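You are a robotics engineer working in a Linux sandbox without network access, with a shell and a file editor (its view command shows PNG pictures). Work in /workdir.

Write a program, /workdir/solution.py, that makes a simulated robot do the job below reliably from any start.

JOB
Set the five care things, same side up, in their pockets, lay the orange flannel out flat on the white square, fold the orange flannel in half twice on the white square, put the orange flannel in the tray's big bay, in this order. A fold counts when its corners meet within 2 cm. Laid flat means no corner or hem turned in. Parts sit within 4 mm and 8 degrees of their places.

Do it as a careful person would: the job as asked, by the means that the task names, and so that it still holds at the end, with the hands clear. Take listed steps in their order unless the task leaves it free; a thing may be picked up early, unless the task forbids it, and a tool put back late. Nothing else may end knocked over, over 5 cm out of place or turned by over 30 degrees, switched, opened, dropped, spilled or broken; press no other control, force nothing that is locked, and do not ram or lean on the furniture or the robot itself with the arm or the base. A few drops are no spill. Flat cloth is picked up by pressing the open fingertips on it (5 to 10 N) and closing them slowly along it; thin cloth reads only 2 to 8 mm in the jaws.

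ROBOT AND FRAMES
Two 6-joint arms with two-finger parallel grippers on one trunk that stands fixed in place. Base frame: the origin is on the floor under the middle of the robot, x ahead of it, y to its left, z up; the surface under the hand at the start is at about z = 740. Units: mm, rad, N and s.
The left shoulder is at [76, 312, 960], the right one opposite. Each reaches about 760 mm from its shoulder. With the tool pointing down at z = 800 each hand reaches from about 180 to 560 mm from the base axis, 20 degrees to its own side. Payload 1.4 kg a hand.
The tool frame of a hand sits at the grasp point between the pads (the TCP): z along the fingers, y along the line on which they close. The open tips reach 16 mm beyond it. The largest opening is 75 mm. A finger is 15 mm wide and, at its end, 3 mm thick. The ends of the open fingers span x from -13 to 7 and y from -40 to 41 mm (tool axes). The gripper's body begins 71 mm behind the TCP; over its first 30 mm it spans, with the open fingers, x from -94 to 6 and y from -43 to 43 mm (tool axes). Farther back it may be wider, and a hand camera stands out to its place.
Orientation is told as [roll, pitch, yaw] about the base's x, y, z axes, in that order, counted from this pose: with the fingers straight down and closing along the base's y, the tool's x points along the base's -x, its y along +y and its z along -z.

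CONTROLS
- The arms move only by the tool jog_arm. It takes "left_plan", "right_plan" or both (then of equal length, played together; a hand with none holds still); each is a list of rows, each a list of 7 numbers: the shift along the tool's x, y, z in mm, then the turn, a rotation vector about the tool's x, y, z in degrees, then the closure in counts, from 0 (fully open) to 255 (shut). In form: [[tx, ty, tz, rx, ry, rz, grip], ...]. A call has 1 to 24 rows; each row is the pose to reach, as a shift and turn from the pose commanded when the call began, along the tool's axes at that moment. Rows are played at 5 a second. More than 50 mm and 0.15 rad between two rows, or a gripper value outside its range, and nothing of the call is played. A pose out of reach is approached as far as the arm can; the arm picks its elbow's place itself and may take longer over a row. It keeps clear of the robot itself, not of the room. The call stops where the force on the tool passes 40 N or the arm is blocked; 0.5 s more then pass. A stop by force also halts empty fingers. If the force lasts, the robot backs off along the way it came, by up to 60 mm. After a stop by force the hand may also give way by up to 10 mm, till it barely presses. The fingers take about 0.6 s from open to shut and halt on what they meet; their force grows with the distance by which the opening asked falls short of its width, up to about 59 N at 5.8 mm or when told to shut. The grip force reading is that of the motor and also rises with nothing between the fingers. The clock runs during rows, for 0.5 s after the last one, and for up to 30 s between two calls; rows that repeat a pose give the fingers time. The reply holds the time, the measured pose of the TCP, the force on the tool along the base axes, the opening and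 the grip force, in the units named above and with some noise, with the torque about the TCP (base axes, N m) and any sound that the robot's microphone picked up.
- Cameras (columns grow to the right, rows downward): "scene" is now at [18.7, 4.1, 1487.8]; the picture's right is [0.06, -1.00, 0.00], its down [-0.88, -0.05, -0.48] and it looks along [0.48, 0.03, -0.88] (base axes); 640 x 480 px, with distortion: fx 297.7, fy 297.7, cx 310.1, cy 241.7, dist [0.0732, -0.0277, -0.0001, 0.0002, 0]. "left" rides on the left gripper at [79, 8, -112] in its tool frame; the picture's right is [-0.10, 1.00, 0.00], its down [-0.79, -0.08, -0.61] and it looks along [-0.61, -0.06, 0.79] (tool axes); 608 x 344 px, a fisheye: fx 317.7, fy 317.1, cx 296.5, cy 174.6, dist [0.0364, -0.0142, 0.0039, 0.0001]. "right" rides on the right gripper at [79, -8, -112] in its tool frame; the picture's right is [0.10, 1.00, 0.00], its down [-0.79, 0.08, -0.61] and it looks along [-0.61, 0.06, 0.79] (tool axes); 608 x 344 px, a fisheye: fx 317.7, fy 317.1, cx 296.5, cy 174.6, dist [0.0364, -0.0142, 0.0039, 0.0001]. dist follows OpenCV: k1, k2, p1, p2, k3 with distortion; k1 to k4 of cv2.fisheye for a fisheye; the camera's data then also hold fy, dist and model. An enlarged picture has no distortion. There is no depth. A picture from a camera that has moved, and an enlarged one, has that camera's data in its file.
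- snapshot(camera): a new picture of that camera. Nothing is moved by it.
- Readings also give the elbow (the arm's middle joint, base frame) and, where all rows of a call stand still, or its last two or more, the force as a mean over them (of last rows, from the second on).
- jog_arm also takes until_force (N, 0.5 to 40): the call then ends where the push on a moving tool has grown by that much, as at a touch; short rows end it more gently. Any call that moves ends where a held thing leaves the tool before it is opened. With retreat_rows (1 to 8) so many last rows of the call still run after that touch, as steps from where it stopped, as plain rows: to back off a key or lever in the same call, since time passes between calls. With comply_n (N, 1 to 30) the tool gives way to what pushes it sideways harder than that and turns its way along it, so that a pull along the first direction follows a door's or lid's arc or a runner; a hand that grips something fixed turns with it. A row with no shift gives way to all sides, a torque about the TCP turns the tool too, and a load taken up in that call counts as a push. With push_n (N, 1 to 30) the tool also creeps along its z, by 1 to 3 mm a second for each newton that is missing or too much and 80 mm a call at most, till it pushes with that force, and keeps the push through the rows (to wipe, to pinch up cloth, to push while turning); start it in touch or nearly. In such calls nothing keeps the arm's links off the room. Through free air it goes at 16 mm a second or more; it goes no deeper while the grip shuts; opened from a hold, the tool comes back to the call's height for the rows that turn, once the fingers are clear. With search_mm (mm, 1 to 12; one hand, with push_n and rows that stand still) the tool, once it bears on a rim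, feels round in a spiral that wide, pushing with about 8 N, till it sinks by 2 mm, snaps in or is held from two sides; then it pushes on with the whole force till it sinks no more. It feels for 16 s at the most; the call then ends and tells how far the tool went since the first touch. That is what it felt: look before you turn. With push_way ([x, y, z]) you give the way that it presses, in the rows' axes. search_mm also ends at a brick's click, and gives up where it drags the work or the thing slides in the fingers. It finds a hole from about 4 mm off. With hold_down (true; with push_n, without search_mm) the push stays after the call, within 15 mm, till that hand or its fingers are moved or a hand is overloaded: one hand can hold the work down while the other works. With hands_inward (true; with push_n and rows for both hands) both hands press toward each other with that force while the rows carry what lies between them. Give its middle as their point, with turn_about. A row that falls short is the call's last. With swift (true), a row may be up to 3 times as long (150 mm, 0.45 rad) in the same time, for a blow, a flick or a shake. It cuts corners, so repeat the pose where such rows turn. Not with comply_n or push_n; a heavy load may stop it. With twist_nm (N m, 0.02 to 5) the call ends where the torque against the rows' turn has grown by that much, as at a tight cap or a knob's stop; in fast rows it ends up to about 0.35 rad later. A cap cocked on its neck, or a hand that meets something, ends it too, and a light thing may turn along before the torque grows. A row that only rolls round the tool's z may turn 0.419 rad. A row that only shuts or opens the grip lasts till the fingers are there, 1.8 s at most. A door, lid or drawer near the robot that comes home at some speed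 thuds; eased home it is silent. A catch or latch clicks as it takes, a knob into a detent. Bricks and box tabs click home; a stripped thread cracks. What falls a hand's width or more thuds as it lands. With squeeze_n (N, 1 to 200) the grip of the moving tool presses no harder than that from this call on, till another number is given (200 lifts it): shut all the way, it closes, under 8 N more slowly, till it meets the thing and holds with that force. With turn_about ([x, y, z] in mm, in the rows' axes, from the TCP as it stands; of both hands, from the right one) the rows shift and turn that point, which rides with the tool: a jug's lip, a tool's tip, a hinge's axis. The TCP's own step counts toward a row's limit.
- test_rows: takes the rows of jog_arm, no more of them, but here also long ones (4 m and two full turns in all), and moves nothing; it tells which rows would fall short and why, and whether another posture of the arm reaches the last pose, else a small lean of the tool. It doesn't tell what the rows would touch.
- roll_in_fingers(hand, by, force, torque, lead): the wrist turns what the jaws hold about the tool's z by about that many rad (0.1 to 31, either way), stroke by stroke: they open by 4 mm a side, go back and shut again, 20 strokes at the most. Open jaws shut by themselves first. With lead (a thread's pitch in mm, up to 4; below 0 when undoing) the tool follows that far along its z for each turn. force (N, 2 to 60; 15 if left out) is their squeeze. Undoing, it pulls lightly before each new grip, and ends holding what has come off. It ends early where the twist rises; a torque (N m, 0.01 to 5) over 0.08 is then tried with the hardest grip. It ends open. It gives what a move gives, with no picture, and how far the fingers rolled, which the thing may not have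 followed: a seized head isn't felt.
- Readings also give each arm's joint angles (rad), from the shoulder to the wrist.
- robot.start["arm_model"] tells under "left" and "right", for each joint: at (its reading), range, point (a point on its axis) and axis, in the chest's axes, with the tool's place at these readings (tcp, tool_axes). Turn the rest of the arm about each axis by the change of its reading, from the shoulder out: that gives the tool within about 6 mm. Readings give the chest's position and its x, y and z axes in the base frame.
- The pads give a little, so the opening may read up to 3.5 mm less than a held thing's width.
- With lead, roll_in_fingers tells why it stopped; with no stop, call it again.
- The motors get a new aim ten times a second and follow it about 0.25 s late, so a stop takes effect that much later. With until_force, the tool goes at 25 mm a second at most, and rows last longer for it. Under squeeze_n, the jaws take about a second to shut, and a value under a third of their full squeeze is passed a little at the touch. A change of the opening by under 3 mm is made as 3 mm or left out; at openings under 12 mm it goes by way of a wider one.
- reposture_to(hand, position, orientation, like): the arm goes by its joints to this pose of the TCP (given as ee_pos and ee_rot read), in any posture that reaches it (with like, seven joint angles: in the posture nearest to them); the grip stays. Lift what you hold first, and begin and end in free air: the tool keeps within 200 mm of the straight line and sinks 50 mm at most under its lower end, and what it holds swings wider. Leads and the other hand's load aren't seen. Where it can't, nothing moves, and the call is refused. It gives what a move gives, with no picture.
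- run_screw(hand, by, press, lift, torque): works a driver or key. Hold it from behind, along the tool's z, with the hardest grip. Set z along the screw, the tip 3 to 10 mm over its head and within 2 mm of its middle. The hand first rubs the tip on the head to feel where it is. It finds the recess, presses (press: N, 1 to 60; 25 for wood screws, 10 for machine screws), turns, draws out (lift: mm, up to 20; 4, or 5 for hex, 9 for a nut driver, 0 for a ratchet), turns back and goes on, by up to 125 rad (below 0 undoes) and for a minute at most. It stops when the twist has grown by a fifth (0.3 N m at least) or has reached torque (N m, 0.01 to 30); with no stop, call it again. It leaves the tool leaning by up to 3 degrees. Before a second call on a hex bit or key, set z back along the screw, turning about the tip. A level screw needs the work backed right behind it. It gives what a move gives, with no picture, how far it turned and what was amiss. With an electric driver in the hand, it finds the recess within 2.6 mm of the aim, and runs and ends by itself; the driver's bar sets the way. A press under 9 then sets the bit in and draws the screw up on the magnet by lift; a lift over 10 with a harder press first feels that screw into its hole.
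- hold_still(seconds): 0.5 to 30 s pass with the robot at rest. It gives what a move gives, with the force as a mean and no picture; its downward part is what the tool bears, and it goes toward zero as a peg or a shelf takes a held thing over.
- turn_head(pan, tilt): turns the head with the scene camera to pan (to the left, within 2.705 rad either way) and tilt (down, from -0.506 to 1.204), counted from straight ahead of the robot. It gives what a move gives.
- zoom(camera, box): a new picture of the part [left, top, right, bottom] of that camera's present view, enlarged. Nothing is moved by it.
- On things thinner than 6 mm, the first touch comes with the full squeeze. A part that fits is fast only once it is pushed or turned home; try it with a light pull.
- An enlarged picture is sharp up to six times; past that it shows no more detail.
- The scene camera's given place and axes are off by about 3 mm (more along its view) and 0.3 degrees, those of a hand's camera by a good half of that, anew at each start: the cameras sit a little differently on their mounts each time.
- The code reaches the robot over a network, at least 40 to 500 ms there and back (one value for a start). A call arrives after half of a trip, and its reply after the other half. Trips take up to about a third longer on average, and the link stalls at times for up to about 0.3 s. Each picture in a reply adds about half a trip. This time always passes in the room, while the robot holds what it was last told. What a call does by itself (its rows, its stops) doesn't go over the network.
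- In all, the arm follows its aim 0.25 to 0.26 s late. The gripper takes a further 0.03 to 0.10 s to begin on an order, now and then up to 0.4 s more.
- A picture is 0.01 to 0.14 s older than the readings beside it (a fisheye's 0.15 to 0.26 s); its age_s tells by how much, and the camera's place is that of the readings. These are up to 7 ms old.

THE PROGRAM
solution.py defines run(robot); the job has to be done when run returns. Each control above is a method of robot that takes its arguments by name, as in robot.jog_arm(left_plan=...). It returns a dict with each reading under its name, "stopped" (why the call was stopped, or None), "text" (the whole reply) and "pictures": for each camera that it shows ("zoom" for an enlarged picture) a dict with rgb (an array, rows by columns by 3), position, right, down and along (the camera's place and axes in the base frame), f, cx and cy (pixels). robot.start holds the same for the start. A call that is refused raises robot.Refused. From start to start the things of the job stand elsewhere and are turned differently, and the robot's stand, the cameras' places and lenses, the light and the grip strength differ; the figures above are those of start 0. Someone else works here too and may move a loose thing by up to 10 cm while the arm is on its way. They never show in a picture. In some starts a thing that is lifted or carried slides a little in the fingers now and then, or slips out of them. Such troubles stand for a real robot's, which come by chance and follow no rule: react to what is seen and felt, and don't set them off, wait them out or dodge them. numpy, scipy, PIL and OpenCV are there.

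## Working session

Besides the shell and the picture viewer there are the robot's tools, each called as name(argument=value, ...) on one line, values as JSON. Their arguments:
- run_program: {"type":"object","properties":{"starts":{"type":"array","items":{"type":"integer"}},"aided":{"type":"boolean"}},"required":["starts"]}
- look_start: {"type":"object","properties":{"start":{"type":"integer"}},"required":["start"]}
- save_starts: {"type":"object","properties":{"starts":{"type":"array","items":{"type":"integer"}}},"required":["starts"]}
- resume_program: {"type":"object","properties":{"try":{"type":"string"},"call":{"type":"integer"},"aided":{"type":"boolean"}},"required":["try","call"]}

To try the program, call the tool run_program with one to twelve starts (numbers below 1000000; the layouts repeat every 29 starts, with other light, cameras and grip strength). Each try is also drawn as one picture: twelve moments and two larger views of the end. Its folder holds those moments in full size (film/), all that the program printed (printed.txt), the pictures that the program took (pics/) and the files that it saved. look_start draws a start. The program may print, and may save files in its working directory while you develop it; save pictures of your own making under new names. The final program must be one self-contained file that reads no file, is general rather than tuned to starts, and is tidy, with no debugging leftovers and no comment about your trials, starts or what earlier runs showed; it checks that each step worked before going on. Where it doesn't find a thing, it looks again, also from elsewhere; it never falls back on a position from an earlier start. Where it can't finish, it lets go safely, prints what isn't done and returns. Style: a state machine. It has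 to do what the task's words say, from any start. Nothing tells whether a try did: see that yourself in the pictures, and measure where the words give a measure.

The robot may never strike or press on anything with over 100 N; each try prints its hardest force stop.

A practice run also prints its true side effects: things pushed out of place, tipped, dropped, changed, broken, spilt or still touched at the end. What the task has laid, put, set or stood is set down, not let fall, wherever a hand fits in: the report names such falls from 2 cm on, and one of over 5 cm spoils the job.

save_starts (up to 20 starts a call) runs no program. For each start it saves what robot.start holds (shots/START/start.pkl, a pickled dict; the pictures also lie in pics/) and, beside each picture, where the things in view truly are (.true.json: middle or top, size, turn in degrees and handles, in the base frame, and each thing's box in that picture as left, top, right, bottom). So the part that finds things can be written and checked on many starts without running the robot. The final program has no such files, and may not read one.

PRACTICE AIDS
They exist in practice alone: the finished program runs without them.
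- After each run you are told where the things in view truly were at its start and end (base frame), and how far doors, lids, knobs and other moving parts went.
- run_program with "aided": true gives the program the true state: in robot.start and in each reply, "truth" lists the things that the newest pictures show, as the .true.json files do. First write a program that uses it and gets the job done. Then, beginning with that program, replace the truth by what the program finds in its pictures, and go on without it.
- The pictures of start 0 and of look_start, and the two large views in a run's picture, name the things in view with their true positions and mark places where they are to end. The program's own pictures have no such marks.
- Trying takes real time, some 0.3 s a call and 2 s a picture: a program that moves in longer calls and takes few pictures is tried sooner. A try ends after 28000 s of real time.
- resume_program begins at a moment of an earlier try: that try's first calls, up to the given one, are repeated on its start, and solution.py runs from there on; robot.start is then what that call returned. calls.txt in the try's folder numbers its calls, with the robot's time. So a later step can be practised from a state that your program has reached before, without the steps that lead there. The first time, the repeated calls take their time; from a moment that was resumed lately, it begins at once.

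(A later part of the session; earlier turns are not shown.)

```bash
cd /workdir; cat src/l_scoop.py src/m_folder.py
```

```text
def fingertips(point, height, yaw, tilt=0.0, lean=0.0):
    R = tool_axes(yaw, tilt, lean)
    return pose(R, level(point, height) - R @ TIP)


def hands_apart(one, other):
    """The gap between two shut hands at these poses."""
    return np.linalg.norm(apply(one, hand_points(5))[:, None] - apply(other, hand_points(5)), axis=-1).min()


def hand_is_clear(table, arm, tool, opening):
    """Whether the arm reaches the pose, clear of the robot, and with the hand clear of all but the table and the flannel."""
    q = arm.easy_joints(tool, 0.56)
    if q is None or np.linalg.norm(np.maximum(arm.kin.chain(q)[1][3, ::2] - [PLATFORM_EDGE, PLATFORM_TOP], 0)) < 58:
        return False
    return table.clearance(np.maximum(apply(tool, hand_points(opening, 46)), [0, -np.inf, TABLE + 12]), "cloth") > 3


class Scoop:
    """A hand that holds the flannel's edge flat, with one finger under it and one on it.

    heading: the way the fingers point; side: 1 with the hand's camera to the right of that, else -1;
    dip: how steeply they point down."""

    GAPE = 26.0

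    def __init__(self, arm, heading, side, dip=0.5):
        self.arm, self.heading, self.side, self.dip = arm, heading, side, dip
        self.way, self.floor = toward(heading), 0.0

    @classmethod
    def find(cls, table, arm, point, way, sides, turns=(0, 0.1, -0.1, 0.2, -0.2, 0.3, -0.3)):
        """A scoop that can slide under the flannel's edge at the point, as near as may be along the way; or None."""
        for dip, turn, side in itertools.product((0.5, 0.56, 0.64, 0.74), turns, sides):
            scoop = cls(arm, angle_of(way) + turn, side, dip)
            places = [(point + scoop.way * depth + across(way) * aside, height)
                      for depth, aside, height in ((-20, 0, 0), (-20, 0, 30), (22, 8, 0), (22, -8, 0))]
            if all(hand_is_clear(table, arm, scoop.pose(*place, opening=cls.GAPE), cls.GAPE) for place in places):
                return scoop
        return None

    def pose(self, point, height, dip=None, opening=3.0, turn=0.0):
        """The tool's pose with the lower fingertip over the point."""
        heading, dip = self.heading + turn, dip or self.dip
        return fingertips(point + toward(heading) * math.sin(dip) * opening / 2, self.floor + height + math.cos(dip) * opening / 2,
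                          heading + self.side * math.pi / 2, 0, self.side * (dip - math.pi / 2))

    def rolled(self, point, height, dip, roll, turn):
        """The pose of the shut jaws, rolled about the fingers."""
        tool = self.pose(point, height, dip, turn=turn)
        R = tool[:3, :3] @ rot_z(roll)
        return pose(R, apply(tool, TIP) - R @ TIP)

    @property
    def tip(self):
        """The lower fingertip."""
        tips = apply(self.arm.tool, TIP + np.outer([-0.5, 0.5], [0, self.arm.opening, 0]))
        return tips[tips[:, 2].argmin()]

    def jaws(self, opening, height):
        """Poses and grips that open or shut the jaws while the lower finger stays where it is."""
        arm, gaps = self.arm, np.linspace(self.arm.opening, opening, 6)[[1, 2, 3, 4, 5, 5, 5]]
        heights = np.linspace(self.tip[2] - TABLE - self.floor, height, 4)[[1, 2, 3, 3, 3, 3, 3]]
        poses = [self.pose(level(self.tip), height, opening=max(3.0, gap)) for height, gap in zip(heights, gaps)]
        return [arm.kin.forward(arm.need_joints(tool)) for tool in poses], [counts(gap) for gap in gaps]

    def touch_down(self, hands, point):
        """Set the lower fingertip on the table."""
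        self.arm.grip = counts(self.GAPE)
        hands.press({self.arm: self.pose(point, 0, opening=self.GAPE)}, 2)
        self.floor = self.tip[2] - TABLE

    def slide(self, *points):
        """Slide the lower fingertip along the table; gives how far it lags behind the last point."""
        arm = self.arm
        stopped = arm.move(*[self.pose(point, 0, opening=arm.opening) for point in points], step=4, rest=2, push_n=2, push_way=arm.down())
        note('slid', stopped, self.floor, (self.tip - points[-1]) @ self.way, (self.tip - points[-1]) @ across(self.way), arm.force)  #D
        if FILM: tipshot(arm, 60)  #D
        if stopped:
            raise Trouble(stopped)
        return level(points[-1]) - level(self.tip)

    def enter(self, door, depth):
        """Slide the finger in at a point of the flannel's edge. It widens toward the side away from the camera."""
        door = door - across(self.way) * self.side * 3.5
        lag = self.slide(door - self.way * 16, door - self.way * 4)
        self.slide(door + lag, door + lag + self.way * depth)

    def opening_in(self, edge):
        """The place near a point of the flannel's edge at which that stands highest off the table, and the height."""
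        view, way, edge = self.arm.picture(), self.way, level(edge, self.floor)
        spots, heights = np.arange(-36, 37.0), np.arange(-14, 26, 0.5)
        orange, eye = np.float32(tints(view)[..., 0] - tints(view)[..., 1]), view.T[:3, 3]
        for _ in range(3):
            wall = edge + spots[:, None, None] * across(way) + heights[:, None] * UP
            profile = heights[(from_above(view, orange, wall) > 0.9).argmax(1)]
            ray = edge + UP * np.percentile(profile[profile > heights[0]], 15) - eye
            edge = edge + way * ((eye + ray * (edge[2] - eye[2]) / ray[2] - edge) @ way)
        room = np.convolve(profile, np.ones(11) / 11, "same")
        best = np.where(np.abs(spots) < 17, room, -np.inf).argmax()
        note('opening', spots[best], room[best], profile[::4], (edge - self.tip) @ way)  #D
        if FILM: tipshot(self.arm, 60)  #D
        return edge + across(way) * spots[best], room[best]

    def clamp(self, thickness):
        """Shut the jaws just over the table; gives whether they hold something of about this thickness."""
        arm = self.arm
        for _ in range(4):
            stopped = arm.play(*self.jaws(0, 2), squeeze_n=200)
            note('clamped', arm.opening, stopped)  #D
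            if not stopped and arm.opening < thickness + 3:
                break
            if not stopped:
                arm.play(*self.jaws(self.GAPE, 2))
        return arm.opening > thickness / 2

    def leaves_layer(self):
        """Raise the clamp a little and tell whether some of the flannel stays on the table beneath it."""
        point = level(self.tip)
        self.arm.move(self.pose(point, 24), step=8, rest=4)
        view = self.arm.picture()
        patch = point + ground_grid((-7, -5), (3, 6), 0, 1.0) @ rot_z(self.heading).T
        orange = from_above(view, np.float32(tints(view)[..., 0] - tints(view)[..., 1]), patch + UP * (self.floor + 1)) > 0.9
        note('beneath', orange.mean())  #D
        if FILM: tipshot(self.arm, 70)  #D
        return orange.mean() > 0.5
class Folder:
    """Spreads the flannel and folds it."""

    PINCH_FORCE, HANG = 10, 145.0
    TOW = ((175, 122), (145, 105), (118, 93), (90, 78), (60, 57), (30, 32), (0, 6))

    def __init__(self, hands, head):
        self.hands, self.head, self.table = hands, head, hands.table
        self.left, self.right = hands.arms
        square = self.table.square
        yaw, middle = wrap(yaw_of(square), math.pi / 2), square[:3, 3]
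        self.place = flat_pose(*(middle[:2] + np.clip([380, 130] - middle[:2], -14, 14)), yaw)
        self.crease = level([np.clip(330, middle[0] - 120, middle[0]), self.place[1, 3]])
        self.floor = {arm: 0.0 for arm in hands.arms}

    def look(self):
        """The flannel from above."""
        rough = Flannel(self.head.overview(), 4.0)
        low, high = rough.outline.min(0) - 25, rough.outline.max(0) + 25
        flannel = Flannel(self.head.close_up([level([x, y]) for x in (low[0], high[0]) for y in (low[1], high[1])]))
        note('flannel', flannel.corners[:, :2].round(), [round(flannel.slack(p)) for p in ([0,1],[1,2],[2,3],[3,0],[0,2],[1,3])], round(flannel.area ** 0.5), true_cloth())  #D
        return flannel

    def clear(self, arm, tool, opening=5):
        return hand_is_clear(self.table, arm, tool, opening)

    def stroke(self, arm, start, end, other=None):
        """The plainest way to draw the flannel from one point to another with the fingertips, clear of the other
        hand's stroke; None if there is none."""
        options = itertools.product((0, 0.4, -0.4, 0.9, -0.9, 1.4, -1.4), np.arange(-0.3, 0.8, 0.1))
        for roll, tilt in sorted(options, key=lambda option: abs(option[0]) / 3 + abs(option[1])):
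            yaw = arm.bearing((start + end) / 2) + roll
            if all(self.clear(arm, fingertips(point, height, yaw, tilt), 5) for point in (start, end) for height in (0, 50)):
                drag = Drag(arm, fingertips(start, 0, yaw, tilt), end - start, 5.0)
                if other is None or min(hands_apart(shifted(drag.tool, drag.shift * s), shifted(other.tool, other.shift * s))
                                        for s in (0, 1)) > 50:
                    return drag
        return None

    def strokes(self, starts, ends):
        """Strokes of the right and the left hand, to be made together; None if they can't be."""
        first = self.stroke(self.right, starts[0], ends[0])
        second = first and self.stroke(self.left, starts[1], ends[1], first)
        return second and [first, second]

    def on_its_place(self, flannel, spare):
        """Whether it lies fairly straight and well on the square, give or take some spare."""
        overhang = np.abs(apply(inverse(self.table.square), flannel.corners)[:, :2]).max() - SQUARE_OUTER / 2
        return (overhang < spare - 3 and np.linalg.norm(flannel.middle - self.place[:3, 3]) < 24 + spare
                and abs(flannel.turn - yaw_of(self.place)) < 0.12 + spare / 200)

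    def draw_to_place(self, flannel):
        """Draw a corner at either side toward its place on the square: those that have to lead."""
        starts = flannel.corners - flannel.outward * 24
        ends = apply(self.place, Flannel.CORNERS * (Flannel.SIDE - 24 * math.sqrt(2)))
        need = ((ends - starts) * flannel.outward).sum(1)
        right, left = need[:2].argmax(), 2 + need[2:].argmax()
        drags = self.strokes(starts[[right, left]], ends[[right, left]])
        single = self.stroke(self.right, starts[right], ends[right]) or self.stroke(self.left, starts[left], ends[left])
        note('spread', right, left, drags is not None)  #D
        if not drags and not single:
            raise Trouble("the flannel is out of reach")
        self.hands.draw(drags or [single], 4)

    def stretch(self, flannel):
        """Draw apart the two corners between which there is most slack."""
        corners = flannel.corners
        for pair in sorted(([0, 2], [1, 3], [0, 1], [3, 2], [0, 3], [1, 2]), key=flannel.slack, reverse=True):
            starts = (corners - flannel.outward * 18)[pair]
            way = unit(corners[pair[1]] - corners[pair[0]]) * (flannel.slack(pair) + 13)
            for share in (0.5, 0.1, 0.9):
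                drags = self.strokes(starts, starts + np.outer([-share, 1 - share], way))
                if drags:
                    note('stretch', pair, flannel.slack(pair), share)  #D
                    return self.hands.draw(drags, 4)
        raise Trouble("the flannel is out of reach")

    def check_hold(self, *arms):
        for arm in arms:
            if not 1.0 < arm.opening < 12:
                raise Trouble(f"the flannel is not in the {arm.side} hand")

    def pinch(self, tools):
        """Press the open fingertips on the flannel at these poses, close them together and lift a little."""
        for arm, tool in tools.items():
            self.hands.press({arm: tool}, self.PINCH_FORCE)
            self.floor[arm] = arm.tip[2] - TABLE
        for _ in range(4):
            rows = 1 + int(max(arm.opening for arm in tools) / 3.8)
            grips = {arm: [*np.linspace(counts(arm.opening), 255, rows + 1)[1:], 255, 255] for arm in tools}
            stopped = play(self.hands.link, {arm: ([arm.aim] * (rows + 2), grips[arm]) for arm in tools}, squeeze_n=200)
            note('pinched', *[arm.opening for arm in tools], stopped)  #D
            if not stopped:
                break
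            for arm in tools:
                arm.play([arm.aim] * 4, [counts(arm.opening)] * 4, push_n=self.PINCH_FORCE, push_way=arm.down())
        self.hands.lift_off(tools, 25)

    def holding(self, arm, point, height, yaw, tilt, lean=0.0):
        """A hand's pose on the ridge. It leans as told, or by more if its reach demands that."""
        tools = [fingertips(point, height + self.floor[arm], yaw, tilt, lean + math.copysign(more, lean))
                 for more in np.arange(0, 0.6, 0.04)]
        return next((tool for tool in tools if arm.comfortable(tool)), tools[0])

    def carry(self, stations, step, rest):
        stopped = self.hands.together({arm: [station[arm] for station in stations] for arm in stations[0]}, step, rest)
        self.check_hold(*stations[0])
        if stopped:
            raise Trouble(stopped)

    def double(self, tilts, yaw):
        """Lift the pinched ridge till the halves hang together, and tow them down so that it becomes the crease.
        tilts: each hand's at the first and at the last; the hands head along the ridge."""
        tips = np.array([level(arm.tip) for arm in tilts])
        middle, span = tips.mean(0), np.linalg.norm(tips[0] - tips[1]) * 1.025
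        crease, trailing, last_yaw = self.crease, self.place[:3, 0], yaw_of(self.place) + math.pi / 2
        top = crease + trailing * self.TOW[0][0]

        def station(point, height, share, lean):
            heading = yaw + (last_yaw - yaw) * share
            return {arm: self.holding(arm, point + toward(heading) * arm.sign * span / 2, height, heading,
                                      first + (last - first) * share, -lean) for arm, (first, last) in tilts.items()}

        self.carry([station(middle, self.HANG, 0, 0)], 14, 1)
        note('hang', *[arm.opening for arm in tilts])  #D
        self.carry([station(middle + (top - middle) * s, self.HANG, s, 0.25 * s) for s in np.linspace(0.2, 1, 5)], 14, 4)
        self.carry([station(crease + trailing * run, height, 1, 0.55 - 0.3 * run / self.TOW[0][0]) for run, height in self.TOW], 10, 2)
        play(self.hands.link, {arm: ([arm.aim] * 6, [counts(gap) for gap in (8, 15, 22, 30, 30, 30)]) for arm in tilts})
        self.hands.together({arm: [shifted(arm.tool, UP * 52 - trailing * 20)] for arm in tilts}, 10)
        self.hands.park()

    def side_corners(self, arm, near, far):
        """Where the hand's camera sees the two corners at its side of the flannel; None for one that doesn't show."""
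        flannel, along = Flannel(arm.picture()), unit(far - near)
        seen = [flannel.corner(corner, sense * along + across(along) * arm.sign, 36) for corner, sense in ((near, -1), (far, 1))]
        note('corners', arm.side, [c is not None and (c - k)[:2].round(1).tolist() for c, k in zip(seen, (near, far))])  #D
        return seen

    def unevenness(self, arm, near, far):
        """By how much the flannel's halves differ in length at the hand that has pinched it up."""
        way = unit(far - near)
        seen = self.side_corners(arm, near + way * 22, far - way * 22)
        lengths = [104.0 if corner is None else abs((corner - arm.tip) @ way) for corner in seen]
        note('uneven', lengths[1] - lengths[0], lengths, arm.opening)  #D
        return abs(lengths[1] - lengths[0])

    def unpinch(self, *arms):
        """Set the ridge down again and smooth it out by opening the fingers on it."""
        self.hands.together({arm: [shifted(arm.tool, UP * (TABLE + self.floor[arm] + 2 - arm.tip[2]))] for arm in arms}, 8, 1)
        for arm in arms:
            arm.play([arm.aim] * 5, push_n=self.PINCH_FORCE, push_way=arm.down())
        play(self.hands.link, {arm: ([arm.aim] * 12, list(np.linspace(255, counts(60), 12))) for arm in arms})
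        self.hands.lift_off(arms, 55)

    def fold_once(self, flannel, gape, tolerance):
        """Lift the flannel by both ends of its middle line and lay it down doubled, the crease toward the robot."""
        left, right, corners = self.left, self.right, flannel.corners
        yaw = angle_of(corners[2:].sum(0) - corners[:2].sum(0))
        sides = {right: corners[[0, 1]], left: corners[[3, 2]]}
        insets = {right: toward(yaw) * 15, left: toward(yaw) * -19}
        end = sides[right].mean(0) + insets[right]
        tilts = {right: (right.least_tilt([end, level(end, 135)], yaw, least=0.25) or 0.6, 0.25), left: (-0.1, 0.0)}

        def tools(height):
            return {arm: fingertips(sides[arm].mean(0) + insets[arm], height, yaw, tilts[arm][0]) for arm in sides}

        left.grip = right.grip = counts(gape)
        self.hands.travel(tools(55), 4)
        for arm in sides:
            near, far = self.side_corners(arm, *sides[arm])
            if near is None or far is None:
                raise Trouble("the flannel is not where it was")
            sides[arm] = np.array([near, far])
        self.pinch(tools(0))
        if any(not 1.0 < arm.opening < 3.6 or self.unevenness(arm, *sides[arm]) > tolerance for arm in sides):
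            self.unpinch(left, right)
            raise Trouble("the flannel was not pinched up evenly")
        self.double(tilts, angle_of(left.tip - right.tip))

    def swings(self, arm, points, turn):
        """The ways in which a hand can draw the flannel through the points while it turns with it, the plainest first."""
        shares = np.linspace(-0.5, 0.5, len(points))
        options = itertools.product(np.arange(-1.0, 1.1, 0.25), np.arange(0, 0.85, 0.1))
        for roll, tilt in sorted(options, key=lambda option: abs(option[0]) / 4 + option[1]):
            yaws = arm.bearing(points.mean(0)) + roll + 0.8 * turn * shares
            tools = [fingertips(point, 0, yaw, tilt) for point, yaw in zip(points, yaws)]
            if all(self.clear(arm, tool) for tool in [*tools, shifted(tools[0], UP * 50), shifted(tools[-1], UP * 50)]):
                yield tools

    def swing_plan(self, holds, middle, place, turn):
        """For each hand the poses that turn the flannel, held at two points, and take its middle to the place; or None."""
        ways = []
        for arm, hold in zip(self.hands.arms, holds):
            points = [middle + (place - middle) * s + rot_z(turn * s) @ (hold - middle + unit(hold - middle) * 2 * s)
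                      for s in np.linspace(0, 1, 6)]
            ways.append(list(enumerate(itertools.islice(self.swings(arm, np.array(points), turn), 30))))
        for (i, first), (k, second) in sorted(itertools.product(*ways), key=lambda pair: pair[0][0] + pair[1][0]):
            if all(hands_apart(one, other) > 42 for one, other in zip(first, second)):
                note('swing', i, k, first[0][2, 2], second[0][2, 2], place)  #D
                return {self.left: first, self.right: second}
        return None

    def swing(self, ways):
        """Press with the fingertips of both hands and draw the flannel round."""
        if ways is None:
            raise Trouble("the flannel is out of reach")
        self.left.grip = self.right.grip = counts(5)
        push = self.hands.press({arm: way[0] for arm, way in ways.items()}, 5, 12)
        self.hands.together({arm: [shifted(tool, UP * (arm.tip[2] - TABLE)) for tool in way[1:]] for arm, way in ways.items()}, 8, 3, **push)
        self.hands.lift_off(ways, 55)

    def strip_place(self):
        """Where on the square the hands have most room for the second fold."""
        middle = self.table.square[:3, 3]
        places = [level([np.clip(378, middle[0] - 30, middle[0] + 30), middle[1] + aside]) for aside in range(-45, 90, 10)]

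        def awkwardness(place):
            scoops = [Scoop.find(self.table, self.right, place + [92, aside, 0], toward(math.pi / 2), [-1], [0]) for aside in (-58, -70)]
            return math.inf if None in scoops else scoops[1].dip + abs(place[1] - 125) / 1500

        return min(places, key=awkwardness)

    def turn_strip(self, flannel):
        """Draw both ends of the doubled flannel round till it lies lengthwise, with its hems toward the right hand."""
        length = flannel.corners[2:].mean(0) - flannel.corners[:2].mean(0)
        holds = flannel.middle + np.outer([1, -1], length / 2 - unit(length) * 26)
        self.swing(self.swing_plan(holds, flannel.middle, self.strip_place(), -angle_of(length)))

    def bear_on(self, arm, point, way):
        """Press both open fingertips evenly on the flannel, leaning along the way."""
        arm.grip = counts(56)
        tool = fingertips(point, 0, angle_of(way), 0.65)
        self.hands.travel({arm: shifted(tool, UP * 30)}, 4)
        self.hands.sight(arm, arm.picture(), rough=True)
        self.hands.press({arm: tool}, 3)
        arm.play([shifted(arm.aim, -way * give) for give in (2.4, 4.4, 6, 7.2, 8, 8, 8, 8, 8, 8)], push_n=14, push_way=arm.down())
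        for _ in range(2):
            roll = np.clip(arm.torque @ way / 15, -0.04, 0.04)
            arm.play([nudged(arm.aim, [0, 0, 0, *(way * roll)], arm.tip)] * 3)
            note('level', roll, arm.torque @ way, arm.force, arm.tip - point)  #D

    def clamp_hems(self, flannel, along, inset):
        """The left hand arches both hems near the far end; the right hand clamps them through the arch."""
        left, way = self.left, across(along)
        hem = flannel.reach_from(flannel.corners[1] - along * inset, -way)
        scoop = Scoop.find(self.table, self.right, hem, way, [-1])
        if scoop is None:
            raise Trouble("the flannel is out of reach")
        self.bear_on(left, hem + way * 30, -way)
        hem = level(left.tip) - way * 30
        scoop.touch_down(self.hands, hem - scoop.way * 20)
        for gap in (43, 36):
            left.set_opening(gap, 4, 2)
            door, height = scoop.opening_in(hem)
            if height > 5.5:
                scoop.enter(door, 17)
                break
        left.set_opening(54, 3, 1)
        held = height > 5.5 and scoop.clamp(2)
        self.hands.lift_off([left], 45)
        if not held or scoop.leaves_layer():
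            self.hands.park(left)
            self.let_go(scoop)
            raise Trouble("the flannel's hems were not caught")
        scoop.arm.move(scoop.pose(level(scoop.tip), 3), step=8)
        return scoop

    def clamp_crease(self, flannel, along):
        """The left hand clamps the crease near the far end."""
        way = across(along)
        crease = flannel.reach_from(flannel.corners[2] - along * 22, way)
        scoop = Scoop.find(self.table, self.left, crease, -way, [1])
        for depth in (18, 24, 30) if scoop else ():
            self.left.grip = counts(scoop.GAPE)
            self.hands.travel({self.left: scoop.pose(crease - scoop.way * 20, 30, opening=scoop.GAPE)}, 1, 45)
            flannel = self.look()
            crease = flannel.reach_from(flannel.corners[2] - along * 22, way)
            scoop.touch_down(self.hands, crease - scoop.way * 18)
            scoop.slide(crease + scoop.way * depth)
            if scoop.clamp(2):
                return scoop
            self.let_go(scoop)
        raise Trouble("the flannel's crease was not caught")

    def page(self, scoop, start, end):
        """The poses in which a clamp goes over in an arch and turns upside down, as far as the arm allows."""
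        arm, radius, tools = scoop.arm, np.linalg.norm(end - start) / 2, []
        options = sorted(itertools.product(np.arange(0, 0.6, 0.05), np.arange(0, 1.4, 0.1), (0, 0.1, -0.1, 0.2, -0.2, 0.3, -0.3)),
                         key=lambda option: np.sum((np.array(option) * [2, 1, 2.5]) ** 2))
        for angle in np.arange(1, 13) / 12 * math.pi:
            reach = radius * (1 - 0.1 * abs(math.sin(2 * angle))) - 6 * math.sin(angle)
            point = (start + end) / 2 - unit(end - start) * reach * math.cos(angle)
            height = 3 + 1.6 * angle + reach * math.sin(angle)
            for steeper, less, turn in options:
                tool = scoop.rolled(point, height, 0.52 - 0.3 * math.sin(angle) + steeper, arm.sign * (angle - less), turn)
                if self.clear(arm, tool, 20) and apply(tool, hand_points(5, 46))[:, 2].min() - TABLE - scoop.floor > min(height - 6, 12):
                    tools.append(tool)
                    if angle > 3 or abs(angle - 1.57) < 0.1: note('page', arm.side, steeper, less, turn)  #D
                    break
            else:
                raise Trouble("the flannel is out of reach")
        return tools

    def let_go(self, *scoops):
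        """Open the clamps and draw the fingers out along themselves."""
        arms = [scoop.arm for scoop in scoops]
        steps = ((8, 2, 0), (14, 4, 0), (20, 6, 0), (22, 7, 0), (22, 7, 0), (22, 7, 6), (22, 7, 13), (22, 7, 21), (22, 10, 30), (22, 25, 36))
        play(self.hands.link, {arm: ([shifted(arm.aim, UP * rise - arm.aim[:3, 2] * back) for _, rise, back in steps],
                                     [counts(gap) for gap, _, _ in steps]) for arm in arms})

    def fold_again(self, flannel, inset):
        """Clamp both far corners of the doubled flannel and turn that end over, like a page, onto the near end."""
        corners = flannel.corners
        along = unit(corners[1:3].sum(0) - corners[[0, 3]].sum(0))
        way, width = across(along), np.linalg.norm(corners[3] - corners[0])
        hems = self.clamp_hems(flannel, along, inset)
        crease = self.clamp_crease(flannel, along)
        slack = width - 20 - (crease.tip - hems.tip) @ way
        self.left.move(crease.pose(level(crease.tip) + way * np.clip(slack, 0, 25), 4), step=6, rest=2)
        corners = self.look().corners
        scoops = [hems, crease]
        starts = [level(scoop.tip) for scoop in scoops]
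        flaps = [corners[1] - starts[0], corners[2] - starts[1]]
        note('flaps', width, slack, (np.array(flaps) @ np.array([along, way]).T).round(), 'true', ((truly() - starts[0]) @ np.array([along, way]).T).round())  #D
        ends = [near + along * (flap @ along) - way * (flap @ way) for near, flap in zip(corners[[0, 3]], flaps)]
        ends[1] = ends[0] + unit(ends[1] - ends[0]) * np.linalg.norm(starts[1] - starts[0])
        pages = [self.page(scoop, start, end) for scoop, start, end in zip(scoops, starts, ends)]
        stations = [{self.right: first, self.left: second} for first, second in zip(*pages)]
        self.carry(stations, 14, 2)
        misses = {arm: apply(tool, TIP) - arm.tip for arm, tool in stations[-1].items()}
        play(self.hands.link, {arm: ([shifted(arm.aim, miss * s) for s in (0.5, 1, 1, 1)], None) for arm, miss in misses.items()})
        note('held', *misses.values(), *[scoop.arm.tip - end for scoop, end in zip(scoops, ends)])  #D
        if FILM: snap(corners[[0, 3]].mean(0) + along * 50, 120)  #D
        self.let_go(*scoops)
```

```bash
cd /workdir; cat src/e_arm.py src/i_hands.py
```

```text
class Trouble(Exception):
    """A step could not be done."""


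def counts(opening):
    return float(np.clip(255 * (1 - opening / 75.0), 0, 255))


TIP = np.array([3.0, 0.0, 16.0])


def tips_at(point, yaw, tilt=0.0):
    """The tool's pose with the middle between the fingertips at the point."""
    R = tool_axes(yaw, tilt)
    return pose(R, np.asarray(point, float) - R @ TIP)


class Arm:
    """One arm. Its readings are off by unknown joint and mount errors, which it learns from its
    camera; all poses given to it and by it are the corrected ones."""

    SPREAD = np.array([0.03] * 6 + [7.0] * 3 + [2.0] * 3 + [0.003] * 3)
    FRICTION = np.array([0.002, 0.006, 0.005, 0.009, 0.01, 0.01])

    def __init__(self, link, side):
        self.link, self.side = link, side
        self.sign = 1 if side == "left" else -1
        self.kin = Kinematics(link.last, side)
        self.errors = np.zeros(len(self.SPREAD))
        self.sightings = []
        self.aim = self.read()
        self.mount = inverse(self.aim) @ View(link.last["pictures"][side]).T
        self.grip = counts(self.opening)
        self.offset, self.sense, self.table_colour = np.zeros(6), np.ones(6), None
        self.adrift, self.creep = False, -UP

    @property
    def opening(self):
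        return self.link.last[self.side + "_opening"]

    @property
    def joints(self):
        return np.array(self.link.last[self.side + "_joint angles"])[self.kin.used]

    @property
    def force(self):
        last = self.link.last
        return np.array(last.get(self.side + "_mean force", last[self.side + "_contact_force"]))

    @property
    def torque(self):
        return np.array(self.link.last[self.side + "_ft_torque"])

    @property
    def tip(self):
        return apply(self.tool, TIP)

    def down(self):
        """The way down, in the axes of the next call's rows."""
        return (-self.aim[2, :3]).round(4).tolist()

    def read(self):
        return reading_pose(self.link.last, self.side)

    def allow_for_creep(self):
        """A push moves the commanded pose on by a length that only the readings show."""
        self.aim = shifted(self.aim, self.creep * (self.creep @ (self.read()[:3, 3] - self.aim[:3, 3])))

    def renew_aim(self):
        """Stops and pushes leave the commanded pose uncertain; a move to a pose named outright makes it known again."""
        like = np.array(self.link.last[self.side + "_joint angles"], float)
        angles = Rotation.from_matrix(self.aim[:3, :3] @ TOOL_DOWN).as_euler("xyz")
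        try:
            self.link.call("reposture_to", hand=self.side, position=self.aim[:3, 3].tolist(), orientation=angles.tolist(),
                           like=like.tolist())
        except self.link.robot.Refused as refusal:
            note('REFUSED', refusal)  #D
            return
        self.adrift = False

    def sag(self, q):
        """How the wrist gives under the gripper's weight."""
        T, points, axes = self.kin.chain(q)
        moments = (np.cross(points[5] + 40 * T[:3, 2] - points, -UP) * axes).sum(1)
        return moments * np.array([0, 0, 0, 8e-5, 4e-5, 0])

    def correction(self, q, errors, sag=None):
        sag = self.sag(q) if sag is None else sag
        return pose(np.eye(3), errors[6:9]) @ self.kin.forward(q + errors[:6] + sag) @ inverse(self.kin.forward(q))

    @property
    def tool(self):
        return self.correction(self.joints, self.errors) @ self.read()

    def true_mount(self, errors):
        return nudged(self.mount, errors[9:])

    def picture(self):
        """A picture from the hand's camera, with its best known pose and the gripper masked."""
        view = View(self.link.call("snapshot", camera=self.side)["pictures"][self.side])
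        view.joints, view.read = self.joints, view.T @ inverse(self.mount)
        view.mount = self.mount
        view.hidden = gripper_mask(view, self.opening)
        view.table = self.table_colour = table_colour(view, self.table_colour)
        self.place(view)
        return view

    def place(self, view):
        view.tool = self.correction(view.joints, self.errors) @ view.read
        view.T = view.tool @ self.true_mount(self.errors)

    def learn(self, view, camera, info):
        """Take in a measured camera pose (info: its weight, for shifts and turns about the tool)."""
        spread = np.linalg.inv(info + 1e-6 * np.eye(6)) * 2 + np.diag([0.7] * 3 + [0.002] * 3) ** 2
        weight = np.linalg.cholesky(np.linalg.inv(spread)).T
        self.sightings.append((view.joints, self.sag(view.joints), view.read, camera, view.tool[:3, 3], weight))
        self.sightings = self.sightings[:8] + self.sightings[8:][-14:]
        for _ in range(2):
            info, pull = np.diag(self.SPREAD ** -2), -self.errors / self.SPREAD ** 2
            for q, sag, read, camera, about, weight in self.sightings:
                tool = self.correction(q, self.errors, sag) @ read
                expected = tool @ self.true_mount(self.errors)
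                step = camera @ inverse(expected)
                miss = weight @ np.concatenate([apply(step, about) - about, rotvec(step[:3, :3])])
                R, lever = tool[:3, :3], about - expected[:3, 3]
                J = np.zeros((6, len(self.errors)))
                J[:, :6] = self.kin.jacobian(q + self.errors[:6])[1]
                J[:3, 6:9], J[:3, 9:12], J[3:, 12:] = np.eye(3), R, R
                J[:3, 12:] = np.cross(R.T, lever).T
                J = weight @ J
                trust = 1 / (1 + miss @ miss / 36) if len(self.sightings) > 3 else 1.0
                info += trust * J.T @ J
                pull += trust * J.T @ miss
            self.errors = self.errors + np.linalg.solve(info, pull)

    def joints_for(self, goal):
        """The joint readings at which the tool truly stands at the goal, or None."""
        q = self.kin.solve(shifted(goal, -self.errors[6:9]), 0.1)
        if q is None:
            return None
        q = q - self.errors[:6] - self.sag(q)
        return q if q[2] > 0.3 and self.kin.within(q, 0.015) else None

    def bearing(self, point):
        return math.atan2(point[1] - self.kin.foot[1], point[0] - self.kin.foot[0])

    def easy_joints(self, goal, bend=0.55):
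        """The joint angles at the goal if it is in reach with room to spare in the elbow and the wrist."""
        q = self.kin.solve(shifted(goal, -self.errors[6:9]))
        if q is None:
            return None
        q = q - self.errors[:6]
        return q if q[2] > bend and self.kin.within(q, 0.07) else None

    def comfortable(self, goal, bend=0.62):
        return self.easy_joints(goal, bend) is not None

    def least_tilt(self, points, yaw, most=0.85, least=0.0):
        """The smallest tilt about the level closing line at which the fingertips reach all the points."""
        for tilt in np.arange(least, most + 0.01, 0.05):
            if all(self.comfortable(tips_at(p, yaw, tilt)) for p in points):
                return tilt
        return None

    def aim_joints(self):
        q = self.kin.solve(self.aim, 0.1)
        return self.joints if q is None else q

    def true_pose(self, q):
        return self.correction(q, self.errors) @ self.kin.forward(q)

    def path(self, goals, step, count=None, after=None):
        """Joint readings along straight lines through the goals, about `step` mm apart."""
        q0 = self.aim_joints() if after is None else after
        p0 = self.true_pose(q0)[:3, 3]
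        rows = []
        for goal in goals:
            q1 = self.need_joints(goal)
            turns = [self.kin.forward(q0 + (q1 - q0) * s)[:3, :3] for s in np.linspace(0, 1, 5)]
            turn = 4 * max(np.linalg.norm(rotvec(a.T @ b)) for a, b in zip(turns, turns[1:]))
            n = count or max(1, math.ceil(np.linalg.norm(goal[:3, 3] - p0) / step), math.ceil(turn / min(0.13, step / 200)))
            for s in np.arange(1, n) / n:
                q = q0 + (q1 - q0) * s
                R = self.true_pose(q)[:3, :3]
                straight = self.joints_for(pose(R, p0 + (goal[:3, 3] - p0) * s))
                rows.append(q if straight is None else straight)
            rows.append(q1)
            q0, p0 = q1, goal[:3, 3]
        return rows

    def poses(self, path):
        """The poses to command for a path, split where a step would be too long for one row."""
        poses, q0, T0 = [], self.aim_joints(), self.aim
        for q in path:
            T = self.kin.forward(q)
            n = max(math.ceil(np.linalg.norm(T[:3, 3] - T0[:3, 3]) / 47),
                    math.ceil(np.linalg.norm(rotvec(T0[:3, :3].T @ T[:3, :3])) / 0.14))
            poses += [self.kin.forward(q0 + (q - q0) * i / n) for i in range(1, n)] + [T]
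            q0, T0 = q, T
        return poses

    def rows(self, poses, grips=None):
        grips = [self.grip] * len(poses) if grips is None else grips
        steps = [inverse(self.aim) @ T for T in poses]
        return [[round(float(v), 3) for v in (*D[:3, 3], *np.degrees(rotvec(D[:3, :3])), g)] for D, g in zip(steps, grips)]

    def play(self, poses, grips=None, **options):
        """Command the poses; gives the reason for a stop, if any."""
        return play(self.link, {self: (poses, grips)}, **options)

    def move(self, *goals, step=40.0, rest=0, lead=0.0, **options):
        path = self.path(goals, step, after=self.aim_joints() - lead)
        poses = self.poses([q + lead for q in path])
        return self.play(poses + poses[-1:] * rest, **options)

    def need_joints(self, goal):
        q = self.joints_for(goal)
        if q is None:
            raise Trouble(f"the {self.side} hand does not reach {np.round(goal[:3, 3])}")
        return q

    def settle(self, goal, onward, tolerance=1.0, tries=4):
        """Come to rest right on the goal, about to go on toward the pose `onward`.

        Friction holds each joint back from its command by an amount that stays the same as long as
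        it moves the same way. So the arm takes a run-up, and learns by how much the command must lead."""
        target = self.need_joints(goal)
        way = self.need_joints(between(goal, onward, 10 / np.linalg.norm(onward[:3, 3] - goal[:3, 3]))) - target
        self.sense = np.where(np.abs(way) > 0.0008, np.sign(way), self.sense)
        run_up = self.sense * np.maximum(np.abs(way) * 1.3, self.FRICTION * 2 + 0.005)
        for attempt in range(tries):
            stopped = self.play(self.poses([target + self.lead - run_up * s for s in (1, 1, 0.6, 0.3, 0.1, 0, 0, 0, 0)]))
            if stopped:
                raise Trouble(stopped)
            reached = self.kin.solve(self.read(), 0.1)
            miss = inverse(goal) @ self.tool
            note('settle', miss[:3, 3], np.degrees(rotvec(miss[:3, :3])), (self.lead * 1000).round(), ((target - reached) * 1000).round(1), self.sense)  #D
            if reached is None or np.linalg.norm(miss[:2, 3]) + 0.4 * abs(miss[2, 3]) + 50 * np.linalg.norm(rotvec(miss[:3, :3])) < tolerance:
                return
            self.offset = self.offset + np.clip(target - reached, -0.03, 0.03) * (0.9 if attempt == 0 else 0.6)

    @property
    def lead(self):
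        return self.offset + self.FRICTION * self.sense

    def glide(self, start, goal, step=5.0, rest=2, **options):
        """Go on in a straight line from where the arm has settled."""
        n = max(1, math.ceil(np.linalg.norm(goal[:3, 3] - start[:3, 3]) / step))
        path = [self.need_joints(between(start, goal, min(1, i / n))) + self.lead for i in range(1, n + 1 + rest)]
        return self.play(self.poses(path), **options)

    def set_opening(self, opening, rows=1, rest=1, **options):
        grips = list(np.linspace(self.grip, counts(opening), rows + 1)[1:]) + [counts(opening)] * rest
        return self.play([self.aim] * len(grips), grips, **options)


def play(link, plans, **options):
    """Play the poses and grips of one arm or of both together, in as many calls as it takes."""
    length = max(len(poses) for poses, _ in plans.values())
    for first in range(0, length, 24):
        rows, ends = {}, {}
        for arm, (poses, grips) in plans.items():
            take = [min(i, len(poses) - 1) for i in range(first, min(length, first + 24))]
            rows[arm.side + "_plan"] = arm.rows([poses[i] for i in take], grips and [grips[i] for i in take])
            ends[arm] = poses[take[-1]]
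        reply = link.call("jog_arm", **rows, **options)
        stopped = reply["stopped"] or ("a row fell short" if "hand out of reach" in reply["text"] else None)
        for arm, end in ends.items():
            arm.grip, arm.adrift = rows[arm.side + "_plan"][-1][6], arm.adrift or bool(stopped) or "push_n" in options
            if "push_n" in options:
                arm.creep = arm.aim[:3, :3] @ options["push_way"]
            arm.aim = arm.read() if stopped else end
            if "push_n" in options:
                arm.allow_for_creep()
        if stopped:
            return stopped
    return None


class Link:
    """The calls to the robot, and its newest readings."""

    def __init__(self, robot):
        self.robot, self.last = robot, robot.start

    def call(self, name, **arguments):
        reply = getattr(self.robot, name)(**arguments)
        if "left_ee_pos" in reply:
            self.last = reply
        return reply
class Hands:
    """Moves of the two arms over the table, and what they learn from their own cameras."""

    TRAVEL = 85.0

    def __init__(self, link, table):
        self.link, self.table = link, table
        self.left, self.right = self.arms = [Arm(link, "left"), Arm(link, "right")]

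    @staticmethod
    def parking(arm):
        return pose(tool_axes(arm.sign * 0.6), [225, arm.sign * 565, TABLE + 215])

    @staticmethod
    def lowest(arm, T):
        return apply(T, hand_points(arm.opening))[:, 2].min() - TABLE

    def raised(self, arm, T, height):
        """The pose lifted till no part of the hand is below the height, and drawn in if that is out of reach."""
        lift = UP * max(0.0, height - self.lowest(arm, T))
        inward = unit([*(arm.kin.foot - T[:2, 3]), 0])
        for draw in (0, 15, 30, 50, 80, 120):
            for pitch in (0, 0.15, 0.3, 0.5):
                goal = nudged(T, [*(lift + inward * draw), *(np.cross(UP, inward) * pitch)])
                if arm.easy_joints(goal, 0.4) is not None:
                    return goal
        return T

    def way_to(self, arm, goal, height=TRAVEL):
        """Poses that lead the empty hand up, across and down to the goal."""
        here = arm.tool
        first, last = self.raised(arm, here, height), self.raised(arm, goal, height)
        a, b = arm.need_joints(first), arm.need_joints(last)
        across = [arm.true_pose(a + (b - a) * s) for s in np.linspace(0, 1, 2 + int(np.abs(b - a).max() / 0.3))[1:-1]]
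        return [first] + [self.raised(arm, T, height) for T in across] + [last, goal]

    def travel(self, goals, rest=0, height=TRAVEL):
        """Take one empty hand, or both, to their goals."""
        plans = {}
        for arm, goal in goals.items():
            *way, end = self.way_to(arm, goal, height)
            path = arm.path(way, 45)
            plans[arm] = (arm.poses(path + arm.path([end], 20, after=path[-1])), None)
        stopped = play(self.link, {arm: (poses + poses[-1:] * rest, None) for arm, (poses, _) in plans.items()})
        if stopped:
            raise Trouble(stopped)

    def park(self, *arms):
        """Take the hands aside, the one that is farther out first."""
        for arm in sorted(arms or self.arms, key=lambda arm: -arm.tip[0]):
            if np.linalg.norm(arm.tool[:3, 3] - self.parking(arm)[:3, 3]) > 40:
                self.travel({arm: self.parking(arm)}, 1)
                if arm.adrift:
                    arm.renew_aim()

    @staticmethod
    def back_off(arm, length):
        """Draw the fingers back along themselves, and a little up."""
        arm.play([shifted(arm.aim, (UP * 10 - arm.aim[:3, 2] * length) * s) for s in np.linspace(0.25, 1, 4)])

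    def together(self, ways, step, rest=0, **options):
        """Move the hands through their goals in step with each other; gives the reason for a stop, if any."""
        count = max(math.ceil(len(arm.path(way, step)) / len(way)) for arm, way in ways.items())
        plans = {arm: arm.poses(arm.path(way, step, count)) for arm, way in ways.items()}
        return play(self.link, {arm: (poses + poses[-1:] * rest, None) for arm, poses in plans.items()}, **options)

    def press(self, tools, force, rows=8):
        """Take the hands to just over these poses and press their fingertips down. Gives the options that keep the push."""
        for arm in sorted(tools, key=lambda arm: tools[arm][0, 3]):
            above = shifted(tools[arm], UP * 12)
            if np.linalg.norm(apply(above, HAND_BODY) - apply(arm.tool, HAND_BODY), axis=1).max() > 75:
                self.travel({arm: above}, 3)
            elif arm.move(above, step=15, rest=3):
                raise Trouble(f"the {arm.side} hand has met something")
        options = dict(push_n=force, push_way=[0, 0, 1] if len(tools) > 1 else [*tools][0].down())
        for _ in range(3):
            aims = {arm: shifted(arm.aim, (tool[:3, 3] - arm.tool[:3, 3]) * [0.8, 0.8, 0]) for arm, tool in tools.items()}
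            heights = {arm: arm.tip[2] for arm in tools}
            stopped = play(self.link, {arm: ([aim] * rows, None) for arm, aim in aims.items()}, **options)
            note('pressed', stopped, *[(arm.tip - apply(tool, TIP), arm.force) for arm, tool in tools.items()])  #D
            if stopped:
                raise Trouble(stopped)
            if all(arm.force[2] > 0.6 * force or arm.tip[2] > heights[arm] - 1 for arm in tools):
                break
        return options

    def draw(self, drags, force):
        """Press with the fingertips of one hand or of both, draw them along the table and lift them."""
        for drag in drags:
            drag.arm.grip = counts(drag.opening)
        options = self.press({drag.arm: drag.tool for drag in drags}, force)
        ends = {drag.arm: shifted(drag.tool, drag.shift + UP * (drag.arm.tool[2, 3] - drag.tool[2, 3])) for drag in drags}
        stopped = self.together({arm: [end] for arm, end in ends.items()}, 8, 3, **options)
        note('drawn', stopped, *[(arm.tool[:3, 3] - end[:3, 3], arm.force) for arm, end in ends.items()])  #D
        self.lift_off(ends, 55)

    def lift_off(self, arms, height):
        """End a push by going straight up."""
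        rises = [*np.arange(8, height, 12), height, height]
        stopped = play(self.link, {arm: ([shifted(arm.aim, UP * rise) for rise in rises], None) for arm in arms})
        for arm in arms:
            arm.allow_for_creep()
        return stopped

    def shove(self, drag):
        """Lower the fingertips behind something, push it along the table and take them away."""
        arm, above = drag.arm, shifted(drag.tool, UP * 30)
        arm.grip = counts(drag.opening)
        self.travel({arm: above})
        arm.settle(above, drag.tool, 3.0, 2)
        view = arm.picture()
        if drag.thing is None:
            self.sight_tray(arm, view)
        elif fit_thing(view, drag.thing.kind, drag.thing.T, (6, 6, 4, 0.02, 0.02, 0.15), 7.0)[1] < 0.3:
            raise Trouble(f"the {drag.thing.kind.name} is not where it was")
        arm.glide(above, drag.tool, until_force=8)
        note('behind', arm.tool[:3, 3] - drag.tool[:3, 3], self.link.last['stopped'])  #D
        if arm.tool[2, 3] - drag.tool[2, 3] < 7:
            arm.move(shifted(drag.tool, drag.shift), step=8, rest=3, lead=arm.offset, until_force=18 if drag.thing else 32)
        note('shoved', arm.tool[:3, 3] - drag.tool[:3, 3] - drag.shift, self.link.last['stopped'], arm.force)  #D
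        back = -unit(drag.shift) * 9
        arm.play([shifted(arm.aim, back + UP * h) for h in (0, 0, 12, 30)])

    def sight_tray(self, arm, view):
        camera = self.sight(arm, view, Edges())
        if camera is None:
            raise Trouble("the tray is not where it was")
        return camera

    def sight(self, arm, view, tape=TAPE, rough=False):
        """Measure the camera's pose against the tray and the square, and learn from it.
        Gives the measured pose, or None if too little of them was matched."""
        table = self.table
        hidden = hide_things(view, table.things, 12 if rough else 5)
        hidden |= cloth_mask(view, 4)

        def model(_, camera):
            return tape.moved(table.square) + tray_edges(table.tray, camera).moved(table.tray)

        def camera(x):
            return nudged(view.T, x, view.tool[:3, 3])

        spread = np.array([8, 8, 8, 0.06, 0.06, 0.06]) * (1 if rough else 0.4)
        reaches = (20, 16, 12) * rough + (10, 7, 5, 4, 3, 2, 1.5, 1, 1)
        x, info, share, count = fit_edges([(view, model, hidden)], lambda x, _: (np.eye(4), camera(x)), np.zeros(6),
                                          lambda x: x / spread, reaches)
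        note('sight', arm.side, x[:3], np.degrees(x[3:]), share, count)  #D
        if share < (0.55 if len(tape) else 0.4) or count < 60:
            return None
        measured = camera(x)
        arm.learn(view, measured, info)
        arm.place(view)
        return measured

    def calibrate(self, arm):
        """Look at the tray and the square from several postures, to learn the arm's errors."""
        square, tray = self.table.square[:3, 3], self.table.tray[:3, 3]
        own, other = (square, tray) if arm is self.left else (tray, square)
        middle = (2 * square + tray) / 3 if arm is self.left else (2 * square + tray) / 3 - [60, 0, 0]
        stations = [(own, 0, 0, 170), (own, -1.0, 0, 120), (own, 1.0, 0.1, 120), (own, 0.2, 0.45, 100),
                    (middle, 0.9 * arm.sign, 0, 110), (middle, -0.5 * arm.sign, 0.3, 110), (own, -0.3, -0.1, 150),
                    (own, 0.5, 0.2, 190), (own, -0.5, 0.2, 140)]
        for target, roll, tilt, height in stations:
            heading = arm.bearing(target) + roll
            goal = pose(tool_axes(heading, tilt), target + rot_z(heading) @ [-70 - 150 * tilt, 0, height])
            inward = unit([*(arm.kin.foot - goal[:2, 3]), 0])
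            goals = [shifted(goal, inward * d) for d in range(0, 200, 25)]
            goal = next((T for T in goals if arm.comfortable(T) and T[0, 3] > 230), None)
            if goal is not None and len(arm.sightings) < 6:
                self.travel({arm: goal}, 4, 100)
                self.sight(arm, arm.picture(), rough=len(arm.sightings) < 3)
        self.park(arm)
        if len(arm.sightings) < 3:
            raise Trouble(f"the {arm.side} hand's camera does not find the tray or the square")
```

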